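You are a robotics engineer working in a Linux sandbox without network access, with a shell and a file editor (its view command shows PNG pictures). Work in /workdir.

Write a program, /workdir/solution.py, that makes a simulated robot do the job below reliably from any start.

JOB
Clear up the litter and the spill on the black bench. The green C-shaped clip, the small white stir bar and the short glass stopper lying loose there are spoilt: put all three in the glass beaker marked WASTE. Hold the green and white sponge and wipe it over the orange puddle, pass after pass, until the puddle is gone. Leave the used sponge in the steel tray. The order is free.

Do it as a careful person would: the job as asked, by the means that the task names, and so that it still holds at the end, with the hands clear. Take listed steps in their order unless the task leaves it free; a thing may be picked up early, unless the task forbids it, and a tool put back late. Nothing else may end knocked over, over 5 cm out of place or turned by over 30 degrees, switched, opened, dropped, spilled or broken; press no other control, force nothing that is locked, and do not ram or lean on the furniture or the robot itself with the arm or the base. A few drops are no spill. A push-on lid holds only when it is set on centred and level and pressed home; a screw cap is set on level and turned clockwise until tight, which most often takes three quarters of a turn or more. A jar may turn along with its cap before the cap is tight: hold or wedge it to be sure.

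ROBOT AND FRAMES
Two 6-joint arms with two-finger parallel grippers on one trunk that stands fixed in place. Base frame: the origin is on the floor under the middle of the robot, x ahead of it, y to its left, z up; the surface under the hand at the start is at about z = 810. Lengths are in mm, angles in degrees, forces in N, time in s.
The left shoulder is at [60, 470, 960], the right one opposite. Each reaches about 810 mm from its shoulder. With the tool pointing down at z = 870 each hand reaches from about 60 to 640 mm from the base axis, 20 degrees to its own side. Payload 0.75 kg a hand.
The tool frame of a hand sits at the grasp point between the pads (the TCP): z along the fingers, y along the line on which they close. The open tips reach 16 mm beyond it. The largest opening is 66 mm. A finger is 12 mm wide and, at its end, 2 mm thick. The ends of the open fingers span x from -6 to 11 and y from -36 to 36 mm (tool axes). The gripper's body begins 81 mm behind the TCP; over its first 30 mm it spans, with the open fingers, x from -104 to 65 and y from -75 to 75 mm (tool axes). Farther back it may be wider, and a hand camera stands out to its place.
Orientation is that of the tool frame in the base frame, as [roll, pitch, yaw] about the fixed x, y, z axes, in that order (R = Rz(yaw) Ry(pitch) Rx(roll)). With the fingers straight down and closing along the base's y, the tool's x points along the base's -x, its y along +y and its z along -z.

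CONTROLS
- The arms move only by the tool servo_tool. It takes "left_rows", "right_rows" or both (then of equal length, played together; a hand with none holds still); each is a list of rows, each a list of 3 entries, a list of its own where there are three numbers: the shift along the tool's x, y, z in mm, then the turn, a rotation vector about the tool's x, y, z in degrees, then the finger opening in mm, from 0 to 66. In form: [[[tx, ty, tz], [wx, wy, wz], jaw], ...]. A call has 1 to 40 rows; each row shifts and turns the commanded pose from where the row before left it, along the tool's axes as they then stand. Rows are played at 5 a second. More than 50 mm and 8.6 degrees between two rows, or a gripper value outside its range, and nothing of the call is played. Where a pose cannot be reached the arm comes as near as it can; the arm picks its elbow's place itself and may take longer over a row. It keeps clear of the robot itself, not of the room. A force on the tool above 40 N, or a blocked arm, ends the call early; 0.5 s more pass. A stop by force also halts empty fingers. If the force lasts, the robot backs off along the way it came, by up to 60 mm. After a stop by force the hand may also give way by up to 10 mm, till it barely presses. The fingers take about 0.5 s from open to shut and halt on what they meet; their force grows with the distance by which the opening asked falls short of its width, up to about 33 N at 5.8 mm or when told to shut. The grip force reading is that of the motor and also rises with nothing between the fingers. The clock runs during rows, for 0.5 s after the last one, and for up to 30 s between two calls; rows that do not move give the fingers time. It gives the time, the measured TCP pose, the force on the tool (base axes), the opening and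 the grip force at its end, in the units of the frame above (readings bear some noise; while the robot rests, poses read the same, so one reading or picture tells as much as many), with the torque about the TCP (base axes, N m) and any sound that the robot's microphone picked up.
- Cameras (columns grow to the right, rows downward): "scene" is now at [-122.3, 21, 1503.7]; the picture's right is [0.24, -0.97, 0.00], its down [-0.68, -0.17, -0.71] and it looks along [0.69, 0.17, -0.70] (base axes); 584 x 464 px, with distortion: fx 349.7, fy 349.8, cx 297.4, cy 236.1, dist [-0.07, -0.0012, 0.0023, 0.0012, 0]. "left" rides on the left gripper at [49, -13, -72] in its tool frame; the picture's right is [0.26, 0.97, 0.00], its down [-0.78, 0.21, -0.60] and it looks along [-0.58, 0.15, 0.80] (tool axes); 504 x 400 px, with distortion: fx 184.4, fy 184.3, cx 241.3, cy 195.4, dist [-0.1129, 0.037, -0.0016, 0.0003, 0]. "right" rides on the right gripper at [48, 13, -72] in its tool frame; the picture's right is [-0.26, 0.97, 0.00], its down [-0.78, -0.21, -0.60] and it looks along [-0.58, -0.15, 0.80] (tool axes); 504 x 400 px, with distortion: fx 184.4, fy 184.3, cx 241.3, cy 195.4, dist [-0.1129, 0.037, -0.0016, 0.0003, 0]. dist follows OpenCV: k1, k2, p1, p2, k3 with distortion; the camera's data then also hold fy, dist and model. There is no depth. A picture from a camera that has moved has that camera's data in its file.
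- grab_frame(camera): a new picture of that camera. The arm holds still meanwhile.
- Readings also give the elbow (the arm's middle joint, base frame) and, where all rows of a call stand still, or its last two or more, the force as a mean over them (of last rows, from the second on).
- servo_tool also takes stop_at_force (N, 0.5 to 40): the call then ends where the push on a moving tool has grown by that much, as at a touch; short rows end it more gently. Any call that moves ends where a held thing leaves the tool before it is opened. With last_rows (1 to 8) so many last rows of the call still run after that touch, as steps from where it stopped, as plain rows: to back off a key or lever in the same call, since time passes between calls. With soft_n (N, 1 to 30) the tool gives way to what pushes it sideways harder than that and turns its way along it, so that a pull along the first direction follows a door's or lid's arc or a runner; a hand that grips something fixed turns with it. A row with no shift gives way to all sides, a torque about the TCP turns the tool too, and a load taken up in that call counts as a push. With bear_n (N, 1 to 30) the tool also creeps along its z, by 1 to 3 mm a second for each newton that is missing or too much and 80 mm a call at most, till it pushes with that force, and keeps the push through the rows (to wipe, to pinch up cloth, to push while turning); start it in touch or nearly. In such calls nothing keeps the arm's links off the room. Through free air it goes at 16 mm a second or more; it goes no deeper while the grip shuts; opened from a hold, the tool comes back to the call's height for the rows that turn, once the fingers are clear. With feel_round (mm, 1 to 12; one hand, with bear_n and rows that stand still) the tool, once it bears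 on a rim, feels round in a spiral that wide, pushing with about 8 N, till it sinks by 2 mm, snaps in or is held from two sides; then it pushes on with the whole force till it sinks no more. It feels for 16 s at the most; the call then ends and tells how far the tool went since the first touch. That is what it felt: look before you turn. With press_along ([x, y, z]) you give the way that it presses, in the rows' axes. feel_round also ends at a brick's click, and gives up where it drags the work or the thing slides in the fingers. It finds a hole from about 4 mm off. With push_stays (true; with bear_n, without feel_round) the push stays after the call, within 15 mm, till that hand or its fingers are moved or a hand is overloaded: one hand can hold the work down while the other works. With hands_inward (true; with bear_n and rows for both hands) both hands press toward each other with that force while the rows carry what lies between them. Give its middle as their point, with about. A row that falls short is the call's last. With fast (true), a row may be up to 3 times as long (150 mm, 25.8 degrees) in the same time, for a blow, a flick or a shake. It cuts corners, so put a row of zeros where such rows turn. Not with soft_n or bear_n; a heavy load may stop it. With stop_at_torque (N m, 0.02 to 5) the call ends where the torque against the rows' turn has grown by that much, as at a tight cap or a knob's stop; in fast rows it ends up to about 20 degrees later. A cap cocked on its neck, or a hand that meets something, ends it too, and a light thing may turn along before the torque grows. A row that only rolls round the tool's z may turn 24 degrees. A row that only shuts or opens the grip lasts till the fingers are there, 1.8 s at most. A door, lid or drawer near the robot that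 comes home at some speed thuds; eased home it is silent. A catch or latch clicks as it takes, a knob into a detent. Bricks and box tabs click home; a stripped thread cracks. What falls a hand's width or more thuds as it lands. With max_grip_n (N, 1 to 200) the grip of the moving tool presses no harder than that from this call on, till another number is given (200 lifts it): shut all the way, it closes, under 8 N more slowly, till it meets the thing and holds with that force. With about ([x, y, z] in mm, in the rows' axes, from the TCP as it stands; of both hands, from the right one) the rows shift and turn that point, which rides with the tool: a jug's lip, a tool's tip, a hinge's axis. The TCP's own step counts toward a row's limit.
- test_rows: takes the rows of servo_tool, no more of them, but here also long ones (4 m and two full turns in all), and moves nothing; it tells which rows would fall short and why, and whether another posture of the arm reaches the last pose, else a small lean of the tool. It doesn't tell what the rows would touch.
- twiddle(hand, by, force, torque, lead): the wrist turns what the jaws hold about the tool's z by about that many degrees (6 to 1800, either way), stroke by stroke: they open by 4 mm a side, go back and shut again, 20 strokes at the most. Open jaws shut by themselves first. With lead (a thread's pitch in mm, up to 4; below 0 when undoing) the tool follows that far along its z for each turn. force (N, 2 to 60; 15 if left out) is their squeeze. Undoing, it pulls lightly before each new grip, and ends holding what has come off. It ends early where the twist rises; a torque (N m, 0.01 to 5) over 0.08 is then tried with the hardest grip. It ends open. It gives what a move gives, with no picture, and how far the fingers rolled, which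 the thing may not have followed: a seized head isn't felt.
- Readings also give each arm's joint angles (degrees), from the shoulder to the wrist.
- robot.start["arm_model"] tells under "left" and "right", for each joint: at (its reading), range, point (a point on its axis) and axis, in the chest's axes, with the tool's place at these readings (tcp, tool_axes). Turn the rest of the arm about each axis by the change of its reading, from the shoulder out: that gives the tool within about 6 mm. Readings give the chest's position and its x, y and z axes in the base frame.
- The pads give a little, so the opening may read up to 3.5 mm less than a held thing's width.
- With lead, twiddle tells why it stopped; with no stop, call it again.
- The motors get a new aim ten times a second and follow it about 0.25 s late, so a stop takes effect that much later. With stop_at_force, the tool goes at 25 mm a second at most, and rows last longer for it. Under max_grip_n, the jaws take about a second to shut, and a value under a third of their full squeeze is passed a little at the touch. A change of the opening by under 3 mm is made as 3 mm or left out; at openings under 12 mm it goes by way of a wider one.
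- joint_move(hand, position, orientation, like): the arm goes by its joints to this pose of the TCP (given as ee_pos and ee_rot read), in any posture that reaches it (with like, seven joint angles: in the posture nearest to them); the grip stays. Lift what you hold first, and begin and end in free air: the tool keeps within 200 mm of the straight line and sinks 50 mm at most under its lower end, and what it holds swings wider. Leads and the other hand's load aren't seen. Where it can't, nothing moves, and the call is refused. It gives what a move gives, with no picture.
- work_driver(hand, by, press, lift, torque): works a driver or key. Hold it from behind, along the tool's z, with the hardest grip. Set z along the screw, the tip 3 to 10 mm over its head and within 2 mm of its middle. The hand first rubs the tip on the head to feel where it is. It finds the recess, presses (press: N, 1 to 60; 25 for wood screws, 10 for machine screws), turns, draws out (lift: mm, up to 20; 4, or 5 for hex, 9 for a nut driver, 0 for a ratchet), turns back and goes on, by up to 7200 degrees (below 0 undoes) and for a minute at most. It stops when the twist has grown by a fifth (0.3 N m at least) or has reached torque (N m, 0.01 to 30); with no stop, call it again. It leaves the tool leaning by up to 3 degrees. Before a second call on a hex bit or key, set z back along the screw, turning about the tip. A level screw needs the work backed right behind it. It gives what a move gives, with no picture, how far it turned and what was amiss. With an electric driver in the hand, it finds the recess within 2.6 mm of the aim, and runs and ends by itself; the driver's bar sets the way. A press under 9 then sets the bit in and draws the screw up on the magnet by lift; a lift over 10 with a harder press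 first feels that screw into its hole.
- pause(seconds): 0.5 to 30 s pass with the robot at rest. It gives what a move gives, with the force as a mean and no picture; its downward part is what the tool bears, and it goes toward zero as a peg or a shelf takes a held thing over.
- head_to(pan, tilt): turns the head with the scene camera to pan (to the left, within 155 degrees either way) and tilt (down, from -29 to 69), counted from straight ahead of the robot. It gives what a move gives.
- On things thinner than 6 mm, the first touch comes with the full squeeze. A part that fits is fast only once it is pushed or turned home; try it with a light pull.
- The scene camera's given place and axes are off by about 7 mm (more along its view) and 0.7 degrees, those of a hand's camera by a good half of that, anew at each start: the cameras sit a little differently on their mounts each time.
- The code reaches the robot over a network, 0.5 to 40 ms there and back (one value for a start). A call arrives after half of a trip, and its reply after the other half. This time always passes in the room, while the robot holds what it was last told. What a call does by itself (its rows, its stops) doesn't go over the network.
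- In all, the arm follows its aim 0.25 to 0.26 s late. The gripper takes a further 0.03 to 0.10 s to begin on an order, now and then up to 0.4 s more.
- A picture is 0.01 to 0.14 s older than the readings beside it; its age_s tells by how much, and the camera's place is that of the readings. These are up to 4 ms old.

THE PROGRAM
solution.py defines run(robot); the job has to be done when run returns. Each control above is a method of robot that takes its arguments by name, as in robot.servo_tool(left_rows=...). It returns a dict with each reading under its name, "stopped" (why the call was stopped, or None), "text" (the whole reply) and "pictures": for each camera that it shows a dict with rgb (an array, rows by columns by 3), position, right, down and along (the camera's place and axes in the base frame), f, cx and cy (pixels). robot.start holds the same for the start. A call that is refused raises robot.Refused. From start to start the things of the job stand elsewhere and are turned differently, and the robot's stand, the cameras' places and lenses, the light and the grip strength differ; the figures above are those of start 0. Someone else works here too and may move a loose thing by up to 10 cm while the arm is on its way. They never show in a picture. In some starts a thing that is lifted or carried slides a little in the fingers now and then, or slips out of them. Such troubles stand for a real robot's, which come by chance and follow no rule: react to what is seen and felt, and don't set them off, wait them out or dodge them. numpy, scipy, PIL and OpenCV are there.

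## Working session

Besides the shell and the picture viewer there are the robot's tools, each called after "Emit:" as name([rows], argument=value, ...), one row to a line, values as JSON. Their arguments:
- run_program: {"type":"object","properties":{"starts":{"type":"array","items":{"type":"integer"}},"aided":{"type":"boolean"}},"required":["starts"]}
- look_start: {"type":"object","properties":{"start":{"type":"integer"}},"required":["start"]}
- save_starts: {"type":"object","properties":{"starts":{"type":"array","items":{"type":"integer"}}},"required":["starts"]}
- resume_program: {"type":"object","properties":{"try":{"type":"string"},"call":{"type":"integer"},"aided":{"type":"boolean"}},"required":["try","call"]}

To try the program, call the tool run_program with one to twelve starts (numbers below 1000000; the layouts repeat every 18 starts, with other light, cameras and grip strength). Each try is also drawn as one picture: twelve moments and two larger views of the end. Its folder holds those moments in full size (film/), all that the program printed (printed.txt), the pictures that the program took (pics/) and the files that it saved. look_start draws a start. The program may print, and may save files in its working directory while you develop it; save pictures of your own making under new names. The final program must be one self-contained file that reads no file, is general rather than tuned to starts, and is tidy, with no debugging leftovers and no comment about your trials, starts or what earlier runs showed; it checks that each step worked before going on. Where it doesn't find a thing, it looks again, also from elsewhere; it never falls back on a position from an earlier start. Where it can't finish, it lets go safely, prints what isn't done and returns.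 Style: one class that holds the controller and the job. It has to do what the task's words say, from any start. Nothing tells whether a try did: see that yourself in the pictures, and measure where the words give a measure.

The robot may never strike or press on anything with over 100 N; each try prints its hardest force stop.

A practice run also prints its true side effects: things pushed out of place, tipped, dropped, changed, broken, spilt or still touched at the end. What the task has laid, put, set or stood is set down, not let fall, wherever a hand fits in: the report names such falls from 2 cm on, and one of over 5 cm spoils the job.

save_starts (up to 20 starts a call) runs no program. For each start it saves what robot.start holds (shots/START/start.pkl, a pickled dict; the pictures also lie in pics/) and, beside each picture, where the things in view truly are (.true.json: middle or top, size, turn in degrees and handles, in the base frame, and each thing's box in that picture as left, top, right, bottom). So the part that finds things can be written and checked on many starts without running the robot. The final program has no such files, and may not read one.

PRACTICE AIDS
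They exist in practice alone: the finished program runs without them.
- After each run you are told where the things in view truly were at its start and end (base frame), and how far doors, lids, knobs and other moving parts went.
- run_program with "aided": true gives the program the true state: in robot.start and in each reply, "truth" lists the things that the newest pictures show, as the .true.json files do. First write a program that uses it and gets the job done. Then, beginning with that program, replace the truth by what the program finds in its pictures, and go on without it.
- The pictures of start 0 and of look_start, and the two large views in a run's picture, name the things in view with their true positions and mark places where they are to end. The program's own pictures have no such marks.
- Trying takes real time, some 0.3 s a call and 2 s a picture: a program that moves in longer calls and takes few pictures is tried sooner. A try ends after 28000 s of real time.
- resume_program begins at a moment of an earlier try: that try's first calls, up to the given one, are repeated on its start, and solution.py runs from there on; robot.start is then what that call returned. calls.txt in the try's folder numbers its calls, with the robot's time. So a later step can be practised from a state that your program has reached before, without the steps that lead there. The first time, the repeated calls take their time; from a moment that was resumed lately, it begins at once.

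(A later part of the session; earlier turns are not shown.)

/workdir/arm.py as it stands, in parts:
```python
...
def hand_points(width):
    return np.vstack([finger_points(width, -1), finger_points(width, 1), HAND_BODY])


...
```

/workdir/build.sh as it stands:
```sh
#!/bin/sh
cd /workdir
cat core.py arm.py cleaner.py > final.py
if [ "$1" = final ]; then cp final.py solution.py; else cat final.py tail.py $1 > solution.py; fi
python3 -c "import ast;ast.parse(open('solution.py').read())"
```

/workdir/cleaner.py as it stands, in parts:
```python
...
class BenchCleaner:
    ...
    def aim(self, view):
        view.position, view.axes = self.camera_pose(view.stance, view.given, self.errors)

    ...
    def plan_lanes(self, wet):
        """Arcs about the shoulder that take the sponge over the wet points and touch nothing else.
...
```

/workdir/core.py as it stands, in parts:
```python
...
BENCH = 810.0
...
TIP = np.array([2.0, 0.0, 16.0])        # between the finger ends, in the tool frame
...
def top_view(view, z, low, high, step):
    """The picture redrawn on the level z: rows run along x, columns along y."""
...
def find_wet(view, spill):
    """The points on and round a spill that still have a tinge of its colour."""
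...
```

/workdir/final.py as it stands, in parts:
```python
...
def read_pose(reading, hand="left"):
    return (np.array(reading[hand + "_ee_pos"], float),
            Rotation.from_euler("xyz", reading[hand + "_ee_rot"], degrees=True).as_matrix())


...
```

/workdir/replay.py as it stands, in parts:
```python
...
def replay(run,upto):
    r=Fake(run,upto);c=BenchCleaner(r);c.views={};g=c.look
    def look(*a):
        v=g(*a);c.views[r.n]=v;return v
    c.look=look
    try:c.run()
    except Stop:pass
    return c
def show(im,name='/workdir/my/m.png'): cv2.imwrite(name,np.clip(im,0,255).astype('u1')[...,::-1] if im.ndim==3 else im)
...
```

View /workdir/my/m.png

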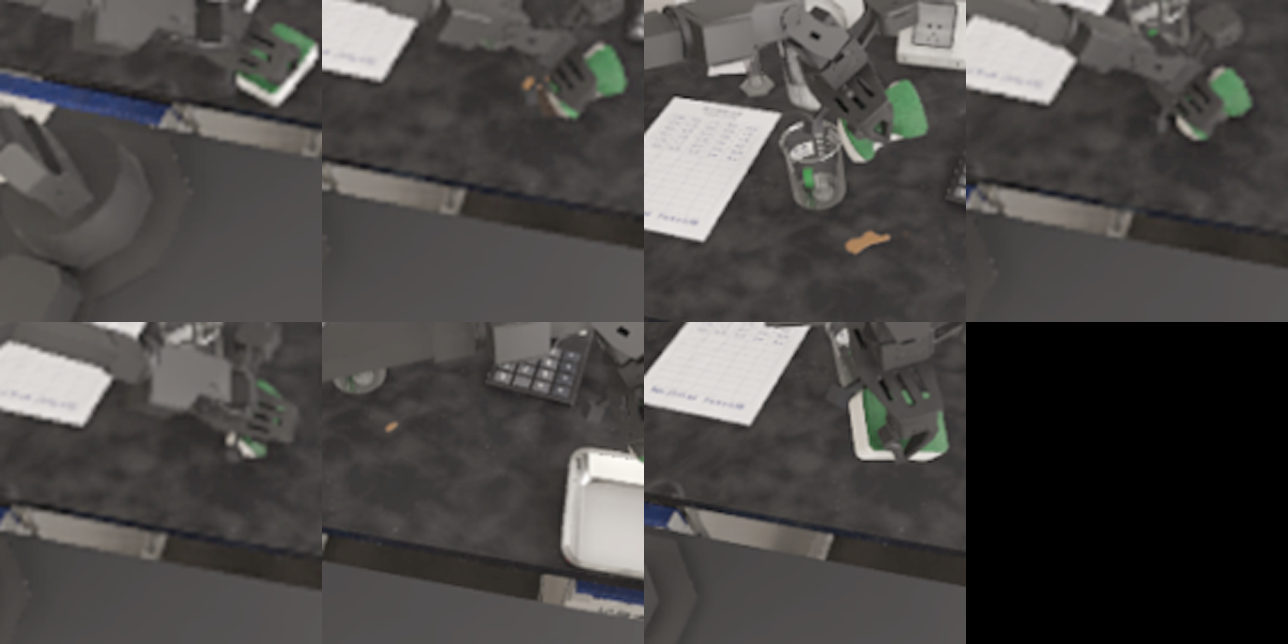

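```bash
cd /workdir && cat > sp.py <<'E'
import pickle,glob,sys,re,numpy as np
from final import *
np.set_printoptions(suppress=True,linewidth=220,precision=1)
for r in sorted(sum([glob.glob('runs/%s*'%a) for a in sys.argv[1:]],[])):
    L=pickle.load(open(r+'/log.pkl','rb'));txt=open(r+'/log.txt').read()
    for m in re.finditer(r"> pick \['sponge'\](.*?)< pick (\w+)",txt,re.S):
        ns=[int(x) for x in re.findall(r'#(\d+) t',m.group(1))];last=[int(x) for x in re.findall(r'#(\d+) pic',m.group(1))][-1]
        print(r,m.group(2),re.findall(r'sight.*',m.group(1))[-1][:130])
        for n in [x for x in ns if x>last][-7:]+[ns[-1]+1,ns[-1]+3]:
            c=L[n][2];t=[t for t in c.get('truth',[]) if t['name']=='sponge']
            if not t or 'left_ee_pos' not in c: continue
            t=t[0];p,R=read_pose(c)
            print('  ',n,'z %.0f'%(p[2]-810),'w',c['left_width'],c['left_finger_force'],'Ftool',np.array(c['left_force'])@R,'rel',(np.array(t['centre'])-p)@R,t['centre'],{k:v for k,v in t.items() if k not in('name','centre','box','boxes')})
E
python3 sp.py 010_start7 010_start5 010_start13 010_start2 010_start9| cut -c1-200
```

```text
runs/010_start13 True sight 0.5 sponge [296.2 207.6] grain 0.7 yaw 84 grown -0.4 misfit 0.55 merit 0.91 whole 1 ERR [ 2.2 -1.4]
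   112 z 35 w 65.5 0.0 Ftool [-4.4  3.4 -7.4] rel [ 4.2  2.3 16.6] [293.0, 209.0, 828.0] {'corners': [[328.0, 251.0, 818.0], [266.0, 256.0, 838.0], [258.0, 168.0, 838.0], [319.0, 161.0, 818.0]], 'top_
   113 z 24 w 65.5 0.2 Ftool [-4.9  3.4 -5.4] rel [-0.2  3.7  6. ] [293.0, 210.0, 829.0] {'corners': [[327.0, 252.0, 819.0], [265.0, 257.0, 838.0], [258.0, 167.0, 838.0], [320.0, 162.0, 819.0]], 'top_
   114 z 22 w 65.5 0.0 Ftool [-1.8 -3.2 -3.6] rel [-1.2  3.4  7.1] [293.0, 210.0, 826.0] {'corners': [[326.0, 253.0, 839.0], [266.0, 256.0, 813.0], [261.0, 167.0, 813.0], [321.0, 164.0, 839.0]], 'top_
   115 z 22 w 38.0 8.6 Ftool [-0.7 -4.4 -4. ] rel [-1.6  3.9  7.1] [293.0, 210.0, 826.0] {'corners': [[326.0, 251.0, 814.0], [265.0, 254.0, 814.0], [260.0, 168.0, 814.0], [322.0, 166.0, 839.0]], 'top_
   116 z 22 w 34.2 9.7 Ftool [ 0.8 -6.2 -4.5] rel [-1.9  3.6  6.4] [293.0, 210.0, 827.0] {'corners': [[327.0, 251.0, 814.0], [264.0, 253.0, 815.0], [260.0, 168.0, 814.0], [322.0, 167.0, 839.0]], 'top_
   117 z 22 w 31.6 10.7 Ftool [-0.  -5.6 -4.5] rel [-1.9  3.5  6.4] [293.0, 210.0, 827.0] {'corners': [[327.0, 250.0, 814.0], [264.0, 252.0, 815.0], [260.0, 169.0, 815.0], [322.0, 167.0, 839.0]], 'top
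   118 z 22 w 31.6 10.9 Ftool [-0.4 -6.2 -4.4] rel [-1.8  3.5  6.3] [293.0, 210.0, 827.0] {'corners': [[327.0, 250.0, 814.0], [264.0, 252.0, 815.0], [260.0, 169.0, 815.0], [322.0, 167.0, 839.0]], 'top
   119 z 89 w 30.7 10.7 Ftool [ 5.2 -0.7 10.5] rel [-2.8  2.3  9.2] [287.0, 212.0, 892.0] {'corners': [[321.0, 250.0, 879.0], [257.0, 252.0, 883.0], [252.0, 171.0, 881.0], [315.0, 168.0, 904.0]], 'top
   121 z 198 w 30.7 10.3 Ftool [11.9  1.1 -3. ] rel [-0.8 -2.   9.8] [357.0, 149.0, 1000.0] {'corners': [[409.0, 143.0, 988.0], [350.0, 200.0, 988.0], [307.0, 153.0, 989.0], [365.0, 96.0, 988.0]], 'to
runs/010_start13 True sight 1.4 sponge [ 303.1 -136. ] grain 0.7 yaw 99 grown 2.8 misfit 0.60 merit 0.27 whole 1 ERR [ 2.1 -7. ]
   262 z 46 w 65.8 0.0 Ftool [-0.2  1.  -1.3] rel [11.3  0.3 23.1] [301.0, -130.0, 830.0] {'corners': [[338.0, -169.0, 843.0], [323.0, -80.0, 817.0], [264.0, -91.0, 843.0], [279.0, -179.0, 831.0]], 't
   263 z 41 w 65.8 0.1 Ftool [-8.7  2.3 -1.7] rel [ 8.6  0.9 18.8] [301.0, -130.0, 830.0] {'corners': [[338.0, -169.0, 843.0], [323.0, -80.0, 843.0], [264.0, -91.0, 843.0], [279.0, -179.0, 831.0]], 't
   264 z 23 w 65.8 0.1 Ftool [ 0.  -0.5 -4.7] rel [0.1 2.  3.7] [302.0, -130.0, 830.0] {'corners': [[339.0, -168.0, 843.0], [323.0, -80.0, 843.0], [264.0, -91.0, 843.0], [280.0, -179.0, 831.0]], 'top_
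   265 z 21 w 38.0 8.2 Ftool [ 16.9  -6.3 -11.3] rel [-1.2  1.1  1.1] [301.0, -130.0, 831.0] {'corners': [[339.0, -167.0, 843.0], [325.0, -83.0, 818.0], [264.0, -94.0, 818.0], [278.0, -178.0, 844.0]],
   266 z 21 w 34.5 9.7 Ftool [-0.8 -0.7 -3.7] rel [-1.1  1.5  0.9] [301.0, -130.0, 831.0] {'corners': [[339.0, -166.0, 844.0], [325.0, -83.0, 818.0], [264.0, -94.0, 818.0], [277.0, -177.0, 844.0]], 't
   267 z 21 w 31.9 10.2 Ftool [-4.   1.6 -3.1] rel [-1.4  1.3  0.8] [301.0, -130.0, 831.0] {'corners': [[339.0, -166.0, 844.0], [325.0, -84.0, 818.0], [264.0, -95.0, 818.0], [277.0, -176.0, 844.0]], '
   268 z 21 w 31.9 10.6 Ftool [-3.6  0.5 -3.3] rel [-1.4  1.3  0.7] [301.0, -130.0, 831.0] {'corners': [[339.0, -166.0, 844.0], [325.0, -84.0, 818.0], [264.0, -95.0, 818.0], [277.0, -176.0, 844.0]], '
   269 z 71 w 31.9 10.8 Ftool [ 6.6 -1.7  7.3] rel [-0.4 -0.1  2.6] [299.0, -127.0, 879.0] {'corners': [[336.0, -164.0, 891.0], [323.0, -82.0, 867.0], [261.0, -93.0, 868.0], [275.0, -174.0, 866.0]], '
   271 z 194 w 31.9 10.5 Ftool [-16.2  -1.8   5.2] rel [ 0.1 -1.1  2.3] [357.0, 146.0, 1002.0] {'corners': [[409.0, 137.0, 992.0], [348.0, 196.0, 1001.0], [307.0, 151.0, 988.0], [365.0, 93.0, 993.0]],
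runs/010_start2 True sight 0.2 sponge [274. 257.] grain 0.7 yaw 106 grown 0.1 misfit 0.41 merit 0.96 whole 1 ERR [-1. -1.]
   117 z 37 w 65.7 0.0 Ftool [-0.5  0.  -7.5] rel [ 3.7  0.5 20.8] [275.0, 258.0, 826.0] {'corners': [[316.0, 223.0, 813.0], [292.0, 309.0, 827.0], [234.0, 293.0, 813.0], [258.0, 207.0, 813.0]], 'top_
   118 z 29 w 65.7 0.0 Ftool [-2.5  2.3 -7.5] rel [ 2.1 -0.  13. ] [275.0, 258.0, 826.0] {'corners': [[316.0, 223.0, 813.0], [292.0, 309.0, 827.0], [234.0, 293.0, 813.0], [259.0, 207.0, 813.0]], 'top_
   119 z 25 w 65.7 0.2 Ftool [ 0.5 -2.3 -5.3] rel [1.3 0.8 9.1] [274.0, 258.0, 826.0] {'corners': [[315.0, 223.0, 813.0], [290.0, 309.0, 813.0], [233.0, 292.0, 813.0], [258.0, 206.0, 813.0]], 'top_z':
   120 z 24 w 36.0 8.8 Ftool [ 1.5 -1.3 -6.3] rel [1.2 0.  8.2] [273.0, 258.0, 826.0] {'corners': [[315.0, 225.0, 839.0], [292.0, 307.0, 814.0], [232.0, 290.0, 814.0], [256.0, 208.0, 814.0]], 'top_z':
   121 z 24 w 32.5 9.7 Ftool [-2.   0.1 -4.6] rel [1.4 0.1 8.1] [273.0, 258.0, 826.0] {'corners': [[315.0, 226.0, 839.0], [292.0, 306.0, 814.0], [232.0, 289.0, 814.0], [256.0, 208.0, 814.0]], 'top_z':
   122 z 24 w 31.0 10.6 Ftool [ 0.4  1.9 -5. ] rel [1.2 0.  8. ] [273.0, 258.0, 826.0] {'corners': [[315.0, 226.0, 814.0], [292.0, 306.0, 814.0], [232.0, 289.0, 814.0], [256.0, 208.0, 814.0]], 'top_z'
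   123 z 24 w 31.0 10.6 Ftool [-0.1 -0.1 -5. ] rel [1.2 0.  8. ] [273.0, 258.0, 826.0] {'corners': [[315.0, 226.0, 814.0], [292.0, 306.0, 814.0], [232.0, 289.0, 814.0], [256.0, 208.0, 814.0]], 'top_z'
   124 z 94 w 30.1 10.2 Ftool [ 1.5 -0.1 11.2] rel [ 1.6 -0.1 10.9] [269.0, 260.0, 893.0] {'corners': [[311.0, 228.0, 905.0], [289.0, 307.0, 881.0], [227.0, 290.0, 882.0], [250.0, 211.0, 881.0]], 'top
   126 z 202 w 30.1 10.4 Ftool [13.9  0.4 -0.3] rel [ 1.3  0.6 11.6] [363.0, 195.0, 1001.0] {'corners': [[415.0, 190.0, 990.0], [355.0, 246.0, 988.0], [312.0, 198.0, 988.0], [373.0, 143.0, 990.0]], 't
runs/010_start5 True sight 0.2 sponge [274.  304.3] grain 0.7 yaw -138 grown 0.7 misfit 0.25 merit 0.95 whole 1 ERR [-2.   5.3]
   111 z 50 w 65.9 0.1 Ftool [-2.3 -1.6 -7.3] rel [ 7.7  0.1 34.1] [276.0, 299.0, 826.0] {'corners': [[329.0, 306.0, 839.0], [290.0, 351.0, 813.0], [223.0, 292.0, 813.0], [262.0, 247.0, 827.0]], 'top_
   112 z 35 w 65.9 0.1 Ftool [-2.2 -2.3 -6.6] rel [ 1.2 -1.8 20.4] [276.0, 299.0, 826.0] {'corners': [[329.0, 306.0, 839.0], [290.0, 351.0, 813.0], [222.0, 292.0, 813.0], [262.0, 247.0, 827.0]], 'top_
   113 z 25 w 65.9 0.0 Ftool [-2.9 -1.7 -6.8] rel [-3.3 -0.4 11.4] [275.0, 300.0, 826.0] {'corners': [[329.0, 307.0, 839.0], [289.0, 352.0, 839.0], [222.0, 292.0, 839.0], [262.0, 247.0, 827.0]], 'top_
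   114 z 22 w 65.9 0.0 Ftool [-1.9 -1.6 -6. ] rel [-4.8 -0.6  9.2] [275.0, 299.0, 826.0] {'corners': [[329.0, 307.0, 839.0], [289.0, 352.0, 813.0], [222.0, 292.0, 813.0], [262.0, 247.0, 839.0]], 'top_
   115 z 22 w 37.0 9.6 Ftool [-1.8  4.8 -2.6] rel [-5.7 -1.4  8.8] [276.0, 300.0, 827.0] {'corners': [[328.0, 305.0, 839.0], [287.0, 351.0, 814.0], [224.0, 294.0, 814.0], [265.0, 249.0, 814.0]], 'top_
   116 z 22 w 33.5 9.6 Ftool [-2.8  5.  -3.8] rel [-5.  -1.9  8.3] [276.0, 299.0, 827.0] {'corners': [[328.0, 304.0, 839.0], [287.0, 351.0, 814.0], [224.0, 295.0, 814.0], [266.0, 249.0, 814.0]], 'top_
   117 z 22 w 32.1 10.3 Ftool [-3.5  4.  -2.3] rel [-4.9 -1.9  8.3] [276.0, 299.0, 827.0] {'corners': [[328.0, 304.0, 840.0], [287.0, 351.0, 814.0], [225.0, 295.0, 815.0], [266.0, 249.0, 815.0]], 'top
   118 z 92 w 31.1 10.2 Ftool [ 6.  -1.8  8.7] rel [-4.3  0.3 10.8] [272.0, 305.0, 894.0] {'corners': [[325.0, 309.0, 907.0], [283.0, 357.0, 884.0], [221.0, 302.0, 883.0], [264.0, 255.0, 881.0]], 'top
   120 z 202 w 31.1 10.6 Ftool [ 4.8 14.  -0.1] rel [-3.1  2.1 11.3] [363.0, 150.0, 1003.0] {'corners': [[412.0, 130.0, 992.0], [397.0, 191.0, 990.0], [317.0, 171.0, 990.0], [333.0, 109.0, 992.0]], 't
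runs/010_start5 True sight 0.7 sponge [ 303.5 -134. ] grain 0.7 yaw 97 grown 0.4 misfit 0.56 merit 0.91 whole 1 ERR [2.5 3. ]
   186 z 55 w 65.9 0.0 Ftool [ 0.4 -0.5 -5.1] rel [15.4 -2.7 31.3] [301.0, -137.0, 830.0] {'corners': [[336.0, -178.0, 843.0], [325.0, -89.0, 817.0], [266.0, -96.0, 843.0], [276.0, -185.0, 831.0]], 't
   187 z 51 w 65.9 0.0 Ftool [-7.6  2.7 -0.9] rel [12.2 -0.2 26.8] [300.0, -137.0, 832.0] {'corners': [[336.0, -178.0, 820.0], [325.0, -89.0, 820.0], [264.0, -96.0, 842.0], [275.0, -185.0, 843.0]], 't
   188 z 41 w 65.9 0.1 Ftool [ 2.9 -2.2 -7.3] rel [ 6.5 -0.2 14.8] [297.0, -137.0, 835.0] {'corners': [[335.0, -178.0, 829.0], [323.0, -88.0, 830.0], [259.0, -98.0, 841.0], [271.0, -186.0, 841.0]], 't
   189 z 32 w 65.9 0.1 Ftool [-7.   0.6 -4.1] rel [ 2.5 -2.9  5.8] [297.0, -138.0, 836.0] {'corners': [[336.0, -177.0, 833.0], [321.0, -87.0, 835.0], [257.0, -101.0, 840.0], [272.0, -186.0, 840.0]], '
   190 z 23 w 65.9 0.1 Ftool [-4.  -1.3 -2.9] rel [-10.8  -2.4  -9.8] [298.0, -139.0, 847.0] {'corners': [[317.0, -93.0, 864.0], [283.0, -91.0, 830.0], [280.0, -185.0, 829.0], [314.0, -186.0, 865.0]],
   191 z 22 w 20.5 10.2 Ftool [ 6.5 -3.9 -9. ] rel [-11.3   0.1 -11. ] [303.0, -137.0, 847.0] {'corners': [[320.0, -183.0, 827.0], [315.0, -91.0, 829.0], [284.0, -92.0, 867.0], [290.0, -185.0, 865.0]]
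   192 z 22 w 19.7 11.3 Ftool [ 5.6 -4.8 -9.2] rel [-11.3   0.1 -11. ] [303.0, -137.0, 847.0] {'corners': [[320.0, -184.0, 827.0], [315.0, -91.0, 829.0], [284.0, -92.0, 867.0], [290.0, -185.0, 865.0]]
   193 z 66 w 19.7 10.5 Ftool [ 2.6 -0.1  8.9] rel [-10.8   0.9 -10.4] [301.0, -133.0, 890.0] {'corners': [[318.0, -180.0, 908.0], [312.0, -85.0, 874.0], [282.0, -86.0, 874.0], [288.0, -181.0, 907.0]]
   195 z 197 w 19.7 10.3 Ftool [ -3.7 -16.3   3.1] rel [-16.2   1.8  -8.6] [363.0, 147.0, 1022.0] {'corners': [[411.0, 140.0, 1002.0], [406.0, 172.0, 1041.0], [315.0, 151.0, 1041.0], [321.0, 121.0, 10
runs/010_start7 True sight 0.6 sponge [301.2 342.8] grain 0.7 yaw 164 grown 0.8 misfit 0.42 merit 0.91 whole 1 ERR [ 0.2 -2.2]
   110 z 53 w 65.8 0.0 Ftool [-3.4  0.3 -7.2] rel [14.7  3.9 34.2] [301.0, 345.0, 826.0] {'corners': [[352.0, 361.0, 827.0], [267.0, 386.0, 839.0], [250.0, 329.0, 827.0], [335.0, 304.0, 813.0]], 'top_
   111 z 39 w 65.8 0.3 Ftool [-2.9 -3.5 -4.3] rel [ 7.3  4.9 19.8] [301.0, 343.0, 828.0] {'corners': [[353.0, 361.0, 819.0], [266.0, 386.0, 820.0], [250.0, 325.0, 838.0], [335.0, 301.0, 838.0]], 'top_
   112 z 28 w 66.1 1.0 Ftool [-2.3 -6.1 -4.4] rel [0.7 4.6 6.7] [300.0, 342.0, 832.0] {'corners': [[353.0, 360.0, 829.0], [265.0, 385.0, 830.0], [250.0, 321.0, 836.0], [333.0, 298.0, 837.0]], 'top_z':
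   113 z 24 w 65.8 0.6 Ftool [-2.4 -3.2 -0.2] rel [-4.4  7.9  0.2] [300.0, 346.0, 836.0] {'corners': [[352.0, 365.0, 838.0], [266.0, 390.0, 836.0], [248.0, 327.0, 834.0], [334.0, 302.0, 836.0]], 'top_
   114 z 23 w 31.5 8.6 Ftool [ 1.9 -0.3 -3.2] rel [-5.2  7.2 -2.9] [298.0, 347.0, 838.0] {'corners': [[348.0, 368.0, 847.0], [265.0, 385.0, 839.0], [248.0, 335.0, 839.0], [331.0, 305.0, 834.0]], 'top_
   115 z 23 w 27.6 10.6 Ftool [ 2.6 -3.  -4.1] rel [-5.9  7.3 -3.9] [298.0, 347.0, 839.0] {'corners': [[347.0, 368.0, 849.0], [258.0, 379.0, 835.0], [249.0, 335.0, 838.0], [331.0, 305.0, 833.0]], 'top
   116 z 23 w 27.6 10.3 Ftool [ 2.  -3.4 -4.2] rel [-5.9  7.2 -3.9] [298.0, 347.0, 839.0] {'corners': [[347.0, 368.0, 849.0], [258.0, 379.0, 835.0], [249.0, 335.0, 838.0], [331.0, 305.0, 833.0]], 'top
   117 z 92 w 25.2 10.7 Ftool [ 1.6 -1.5 12.8] rel [-3.3  3.4 -2.3] [290.0, 347.0, 906.0] {'corners': [[339.0, 366.0, 917.0], [250.0, 379.0, 907.0], [240.0, 336.0, 904.0], [323.0, 306.0, 893.0]], 'top
   119 z 203 w 23.4 10.6 Ftool [14.4 -1.2 -2. ] rel [-3.8  3.9 -3.8] [368.0, 156.0, 1018.0] {'corners': [[418.0, 149.0, 1034.0], [347.0, 202.0, 1018.0], [319.0, 170.0, 1009.0], [377.0, 104.0, 1006.0]]
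runs/010_start9 True sight 0.1 sponge [350.5 405.6] grain 0.8 yaw -172 grown 0.6 misfit 0.39 merit 0.93 whole 1 ERR [ 6.5 -2.4]
   118 z 49 w 65.7 0.1 Ftool [-1.5 -1.6 -3.7] rel [12.  -4.9 30.7] [344.0, 408.0, 826.0] {'corners': [[393.0, 385.0, 813.0], [384.0, 444.0, 827.0], [295.0, 431.0, 839.0], [304.0, 372.0, 813.0]], 'top_
   119 z 36 w 65.7 0.1 Ftool [-4.5 -1.7 -7.1] rel [ 6.5 -5.5 19.1] [344.0, 408.0, 826.0] {'corners': [[393.0, 385.0, 813.0], [384.0, 444.0, 827.0], [295.0, 431.0, 839.0], [304.0, 372.0, 813.0]], 'top_
   120 z 26 w 65.7 0.0 Ftool [-3.9 -3.8 -5.8] rel [ 3.2 -5.4  8.9] [344.0, 408.0, 826.0] {'corners': [[393.0, 385.0, 813.0], [384.0, 444.0, 827.0], [295.0, 431.0, 839.0], [304.0, 372.0, 813.0]], 'top_
   121 z 23 w 65.7 0.0 Ftool [-4.6 -1.9 -5.2] rel [ 2.7 -6.8  6.7] [344.0, 408.0, 826.0] {'corners': [[393.0, 385.0, 813.0], [384.0, 444.0, 813.0], [295.0, 431.0, 839.0], [304.0, 372.0, 813.0]], 'top_
   122 z 22 w 36.9 8.9 Ftool [-1.5  1.7 -5.4] rel [ 1.9 -5.9  5.8] [343.0, 409.0, 826.0] {'corners': [[390.0, 385.0, 814.0], [381.0, 446.0, 814.0], [297.0, 433.0, 813.0], [305.0, 372.0, 814.0]], 'top_
   123 z 22 w 33.8 10.1 Ftool [-2.  -0.4 -5.5] rel [ 2.  -5.9  5.9] [343.0, 409.0, 826.0] {'corners': [[390.0, 385.0, 814.0], [381.0, 446.0, 814.0], [297.0, 433.0, 814.0], [306.0, 372.0, 814.0]], 'top
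   124 z 22 w 32.9 10.7 Ftool [-1.4 -0.5 -4.5] rel [ 1.9 -5.9  5.8] [343.0, 409.0, 826.0] {'corners': [[389.0, 385.0, 814.0], [380.0, 446.0, 814.0], [297.0, 433.0, 814.0], [306.0, 372.0, 814.0]], 'top
   125 z 91 w 31.2 10.9 Ftool [ 5.8 -0.5 10.7] rel [ 1.2 -3.9  8.2] [337.0, 413.0, 893.0] {'corners': [[383.0, 389.0, 906.0], [374.0, 451.0, 882.0], [293.0, 439.0, 882.0], [302.0, 375.0, 881.0]], 'top
   127 z 196 w 31.2 10.5 Ftool [15.9  1.5 -3.1] rel [-1.6 -4.4  8.4] [404.0, 185.0, 999.0] {'corners': [[457.0, 183.0, 989.0], [394.0, 235.0, 986.0], [353.0, 186.0, 985.0], [417.0, 134.0, 988.0]], 'to
```

```bash
cd /workdir && ./build.sh && cat > lanes_dbg.py <<'E'
from replay import *
import re
ims=[]
for run in ('010_start5','010_start13','010_start7'):
    txt=open('runs/%s/log.txt'%run).read()
    n=int(re.findall(r'#(\d+) pic scene\n +WET',txt)[0])
    c=replay(run,n)
    v=c.views[n];wet=find_wet(v,c.spill)
    lo,hi=np.array([280,60]),np.array([600,400])
    t=top_view(v,BENCH,lo,hi,0.8);im=(255*(t.rgb/255)**0.6).astype('u1').copy()
    P=lambda p:(int((p[1]-lo[1])/0.8),int((p[0]-lo[0])/0.8))
    for p in c.spill[::7]: im[P(p)[::-1]]=(255,255,0)
    for p in wet: im[P(p)[::-1]]=(255,0,0)
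    b=c.things['beaker'].xy;cv2.circle(im,P(b),int(45/0.8),(0,255,255))
    for k,fit in c.things.items(): print(run,k,fit.xy)
    for w,col in((c.spill[::6],(0,255,0)),(wet,(255,0,255))):
        for lane in c.plan_lanes(w):
            for p in lane: cv2.circle(im,P(p[0]+p[1]@TIP),2,col)
            p=lane[-1]
            if col[0]:
              for q in np.vstack([hand_points(35.),c.held.points])@p[1].T+p[0]:
                if q[2]<BENCH+118: cv2.circle(im,P(q),1,(255,255,255))
    ims.append(im[::-1,::-1])
show(np.hstack(ims))
E
python3 lanes_dbg.py
```

```text
010_start5 puddle [402.6 172.1]
010_start5 beaker [423.5 317.3]
010_start5 tray [ 305.5 -147.3]
010_start13 puddle [406.8 163.3]
010_start13 beaker [498.6 252.4]
010_start13 tray [ 305.5 -155.8]
010_start7 puddle [404.  166.3]
010_start7 beaker [497.  288.3]
010_start7 tray [ 307.6 -154.7]
```

View /workdir/my/m.png

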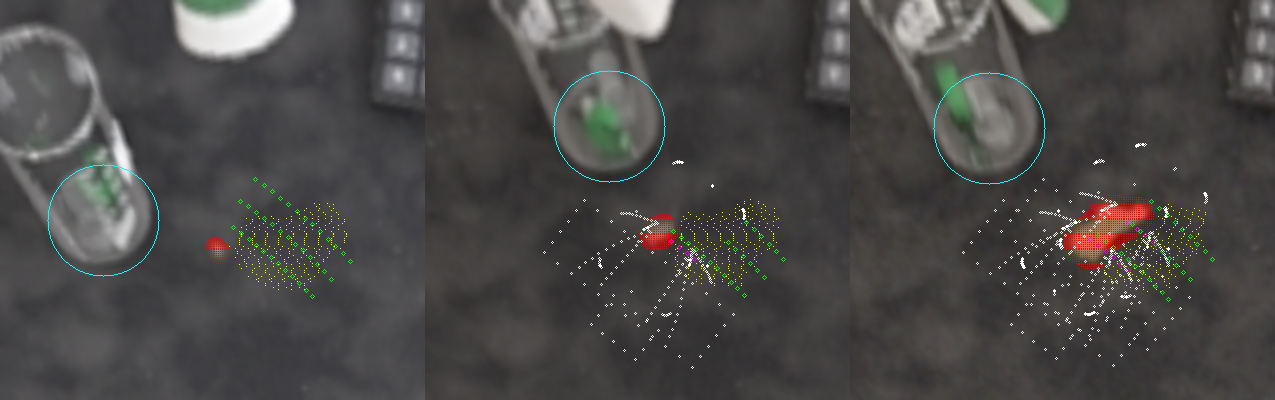

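```bash
cd /workdir && cat > wet_dbg.py <<'E'
from replay import *
import re
rows=[]
for run in sys.argv[1:]:
    txt=open('runs/%s/log.txt'%run).read()
    ns=[int(x) for x in re.findall(r'#(\d+) pic scene\n +WET',txt)]
    first=int(re.findall(r'#(\d+) pic scene',txt)[0])
    c=replay(run,ns[-1]);ims=[];L=c.robot.L
    mid=c.spill.mean(0);lo,hi=mid-[85,95],mid+[85,115];prev=first
    print(run,re.findall(r'(?:WET|LANES).*',txt))
    for n in ([first]+ns)[:7]:
        v=c.views[n];c.aim(v)
        t=top_view(v,BENCH,lo,hi,1.0);im=(255*(t.rgb/255)**0.6).astype('u1').copy()
        P=lambda p:(int(p[1]-lo[1]),int(p[0]-lo[0]))
        for k in range(prev,n):
            for q in L[k][2].get('truth',[]):
                if q['name']=='sponge' and q['centre'][2]<829 and np.linalg.norm(q['centre'][:2]-mid)<90: cv2.circle(im,P(q['centre']),1,(0,255,0))
        prev=n;ims.append(im[::-1,::-1])
    ims+=[ims[0]*0]*(7-len(ims));rows.append(np.hstack(ims))
show(np.vstack(rows))
E
python3 wet_dbg.py 010_start5 010_start13 010_start9 010_start7 010_start2
```

```text
010_start5 ['LANES [12, 13, 13] [61, 61, 61] lean 28', 'WET 310.5 [399.5 225.7]', 'LANES [] [] lean 28', 'LANES [12, 13, 13] [61, 61, 61] lean 28', 'WET 308.25 [399.6 225.6]', 'LANES [] [] lean 28']
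010_start13 ['LANES [10, 6, 6] [0, 0, 0] lean 28', 'WET 740.25 [414.3 212.1]', 'LANES [4] [0] lean 28', 'WET 697.5 [415.2 212.4]', 'LANES [4] [0] lean 28', 'WET 463.5 [413.6 215.8]', 'LANES [4] [0] lean 28', 'WET 432.0 [414.1 215.9]', 'LANES [4] [0] lean 28', 'WET 454.5 [413.5 216.3]', 'LANES [11, 7, 6] [0, 0, 0] lean 28', 'WET 0.0 ']
010_start9 ['LANES [14, 14, 12] [0, 0, 0] lean 24', 'WET 27.0 [429.1 219.4]', 'LANES [10] [0] lean 24', 'WET 63.0 [454.3 247.2]', 'LANES [10] [0] lean 24', 'WET 0.0 ']
010_start7 ['LANES [10, 9, 9] [0, 0, 0] lean 28', 'WET 2799.0 [416.3 194.8]', 'LANES [6, 4] [0, 0] lean 28', 'WET 2310.75 [418.  197.9]', 'LANES [6, 4] [0, 0] lean 28', 'WET 1881.0 [417.6 202.4]', 'LANES [6, 6] [30, 30] lean 28', 'WET 814.5 [407.8 215.2]', 'LANES [6] [0] lean 28', 'WET 699.75 [409.8 215. ]']
010_start2 ['LANES [14, 14, 14] [0, 0, 0] lean 16', 'WET 0.0 ']Traceback (most recent call last):
  File "/workdir/wet_dbg.py", line 20, in <module>
    show(np.vstack(rows))
         ~~~~~~~~~^^^^^^
    return _nx.concatenate(arrs, 0, dtype=dtype, casting=casting)
           ~~~~~~~~~~~~~~~^^^^^^^^^^^^^^^^^^^^^^^^^^^^^^^^^^^^^^^
ValueError: all the input array dimensions except for the concatenation axis must match exactly, but along dimension 1, the array at index 0 has size 1477 and the array at index 1 has size 1470
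```

View /workdir/my/m.png

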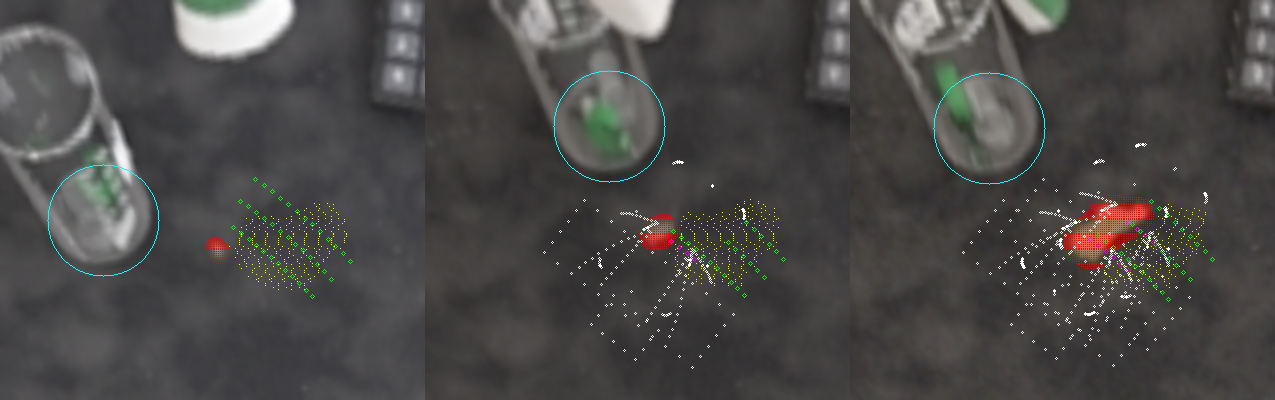

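```bash
cd /workdir && sed -i 's/mid=c.spill.mean(0);/mid=c.spill.mean(0).round();/' wet_dbg.py && python3 wet_dbg.py 010_start5 010_start13 010_start9 010_start7 010_start2 >/dev/null
```

```text
(no output)
```

View /workdir/my/m.png

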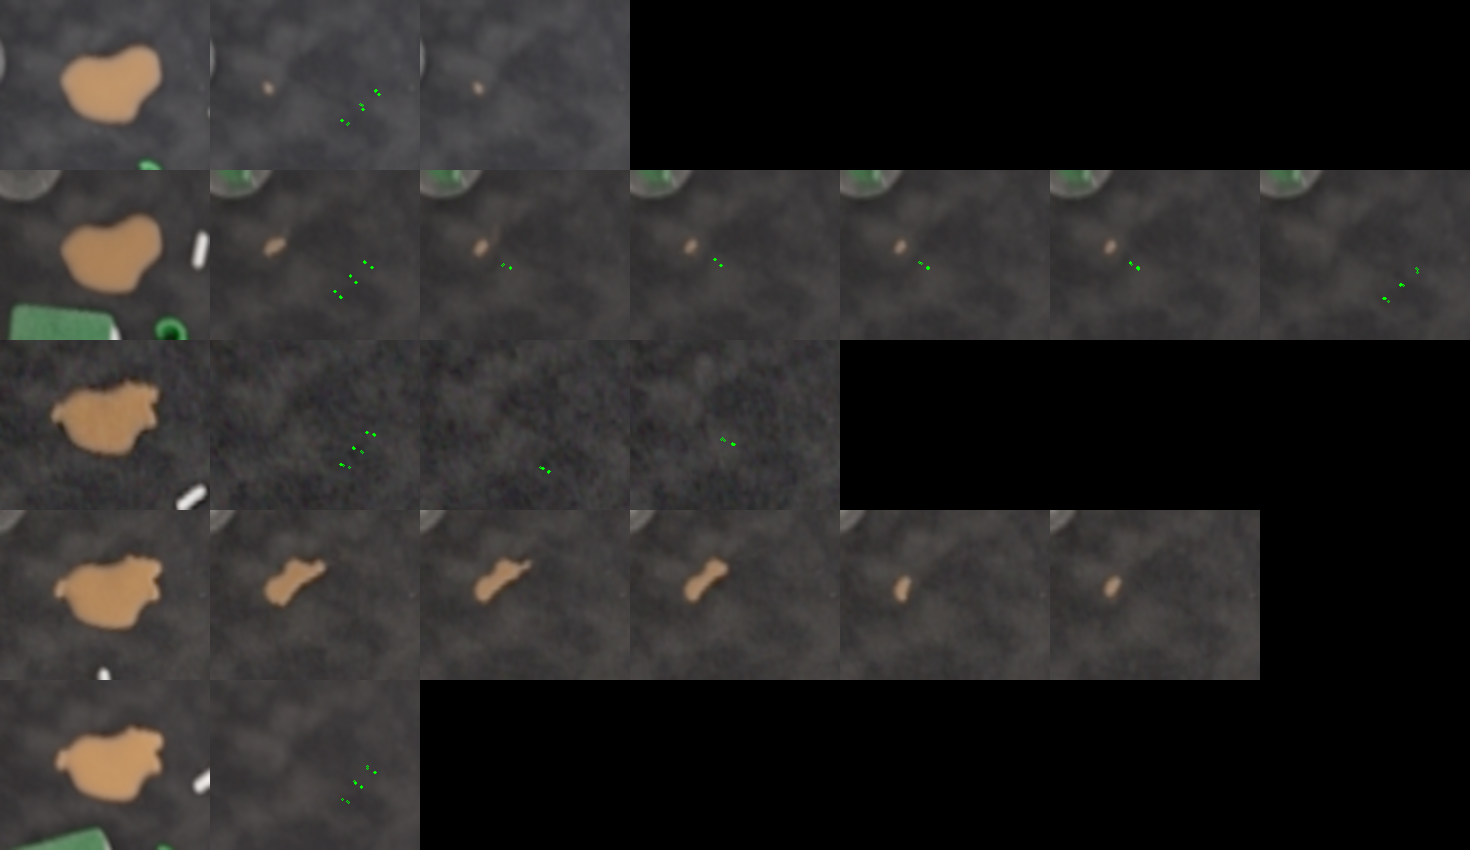

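```bash
cd /workdir && grep -h -A8 "^SURVEY \['sponge', 'tray'\]" runs/010*/log.txt | grep -E "^ +(clip|stir|stopper|puddle)" | cut -c1-140; python3 - <<'E'
import json,glob
t=json.load(open(glob.glob('/workdir/shots/0/pics/*scene.true.json')[0]))
for x in (t if isinstance(t,list) else t.get('things',t)):
    if 'key' not in x['name']: print({k:v for k,v in x.items() if k!='box'})
E
```

```text
    puddle [653.   27.9] grain 3.1 yaw 0 grown 0.0 misfit 0.00 merit 0.15 whole 1 
    clip [606.  260.6] grain 2.0 yaw 168 grown 1.9 misfit 0.50 merit 0.85 whole 1 ERR [16.  -2.4]
{'name': 'joint clip', 'centre': [276.0, 99.0, 816.0], 'size': [28.0, 30.0, 12.0], 'yaw': -74.0, 'tilt': 0, 'foot_top_z': [810.0, 822.0]}
{'name': 'waste beaker', 'centre': [535.0, 263.0, 863.0], 'size': [86.0, 82.0, 106.0], 'yaw': -123.0, 'tilt': 0, 'foot_top_z': [810.0, 916.0]}
{'name': 'stir bar', 'centre': [344.0, 61.0, 814.0], 'size': [30.0, 8.0, 8.0], 'yaw': -145.0, 'tilt': 0, 'foot_top_z': [810.0, 818.0]}
{'name': 'glass stopper', 'centre': [391.0, 92.0, 828.0], 'size': [32.0, 32.0, 36.0], 'yaw': 96.0, 'tilt': 0, 'foot_top_z': [810.0, 846.0]}
{'name': 'sponge', 'centre': [289.0, 338.0, 826.0], 'corners': [[337.0, 314.0, 827.0], [330.0, 373.0, 813.0], [241.0, 362.0, 813.0], [248.0, 303.0, 813.0]], 'top_z': 842.0}
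{'name': 'steel tray', 'top': [305.0, -150.0, 813.0], 'size': [170.0, 110.0], 'yaw': -90.0}
{'name': 'drying frame', 'centre': [520.0, -722.0, 928.0], 'size': [320.0, 220.0, 236.0], 'yaw': -90.0, 'tilt': 0, 'foot_top_z': [810.0, 1046.0]}
```

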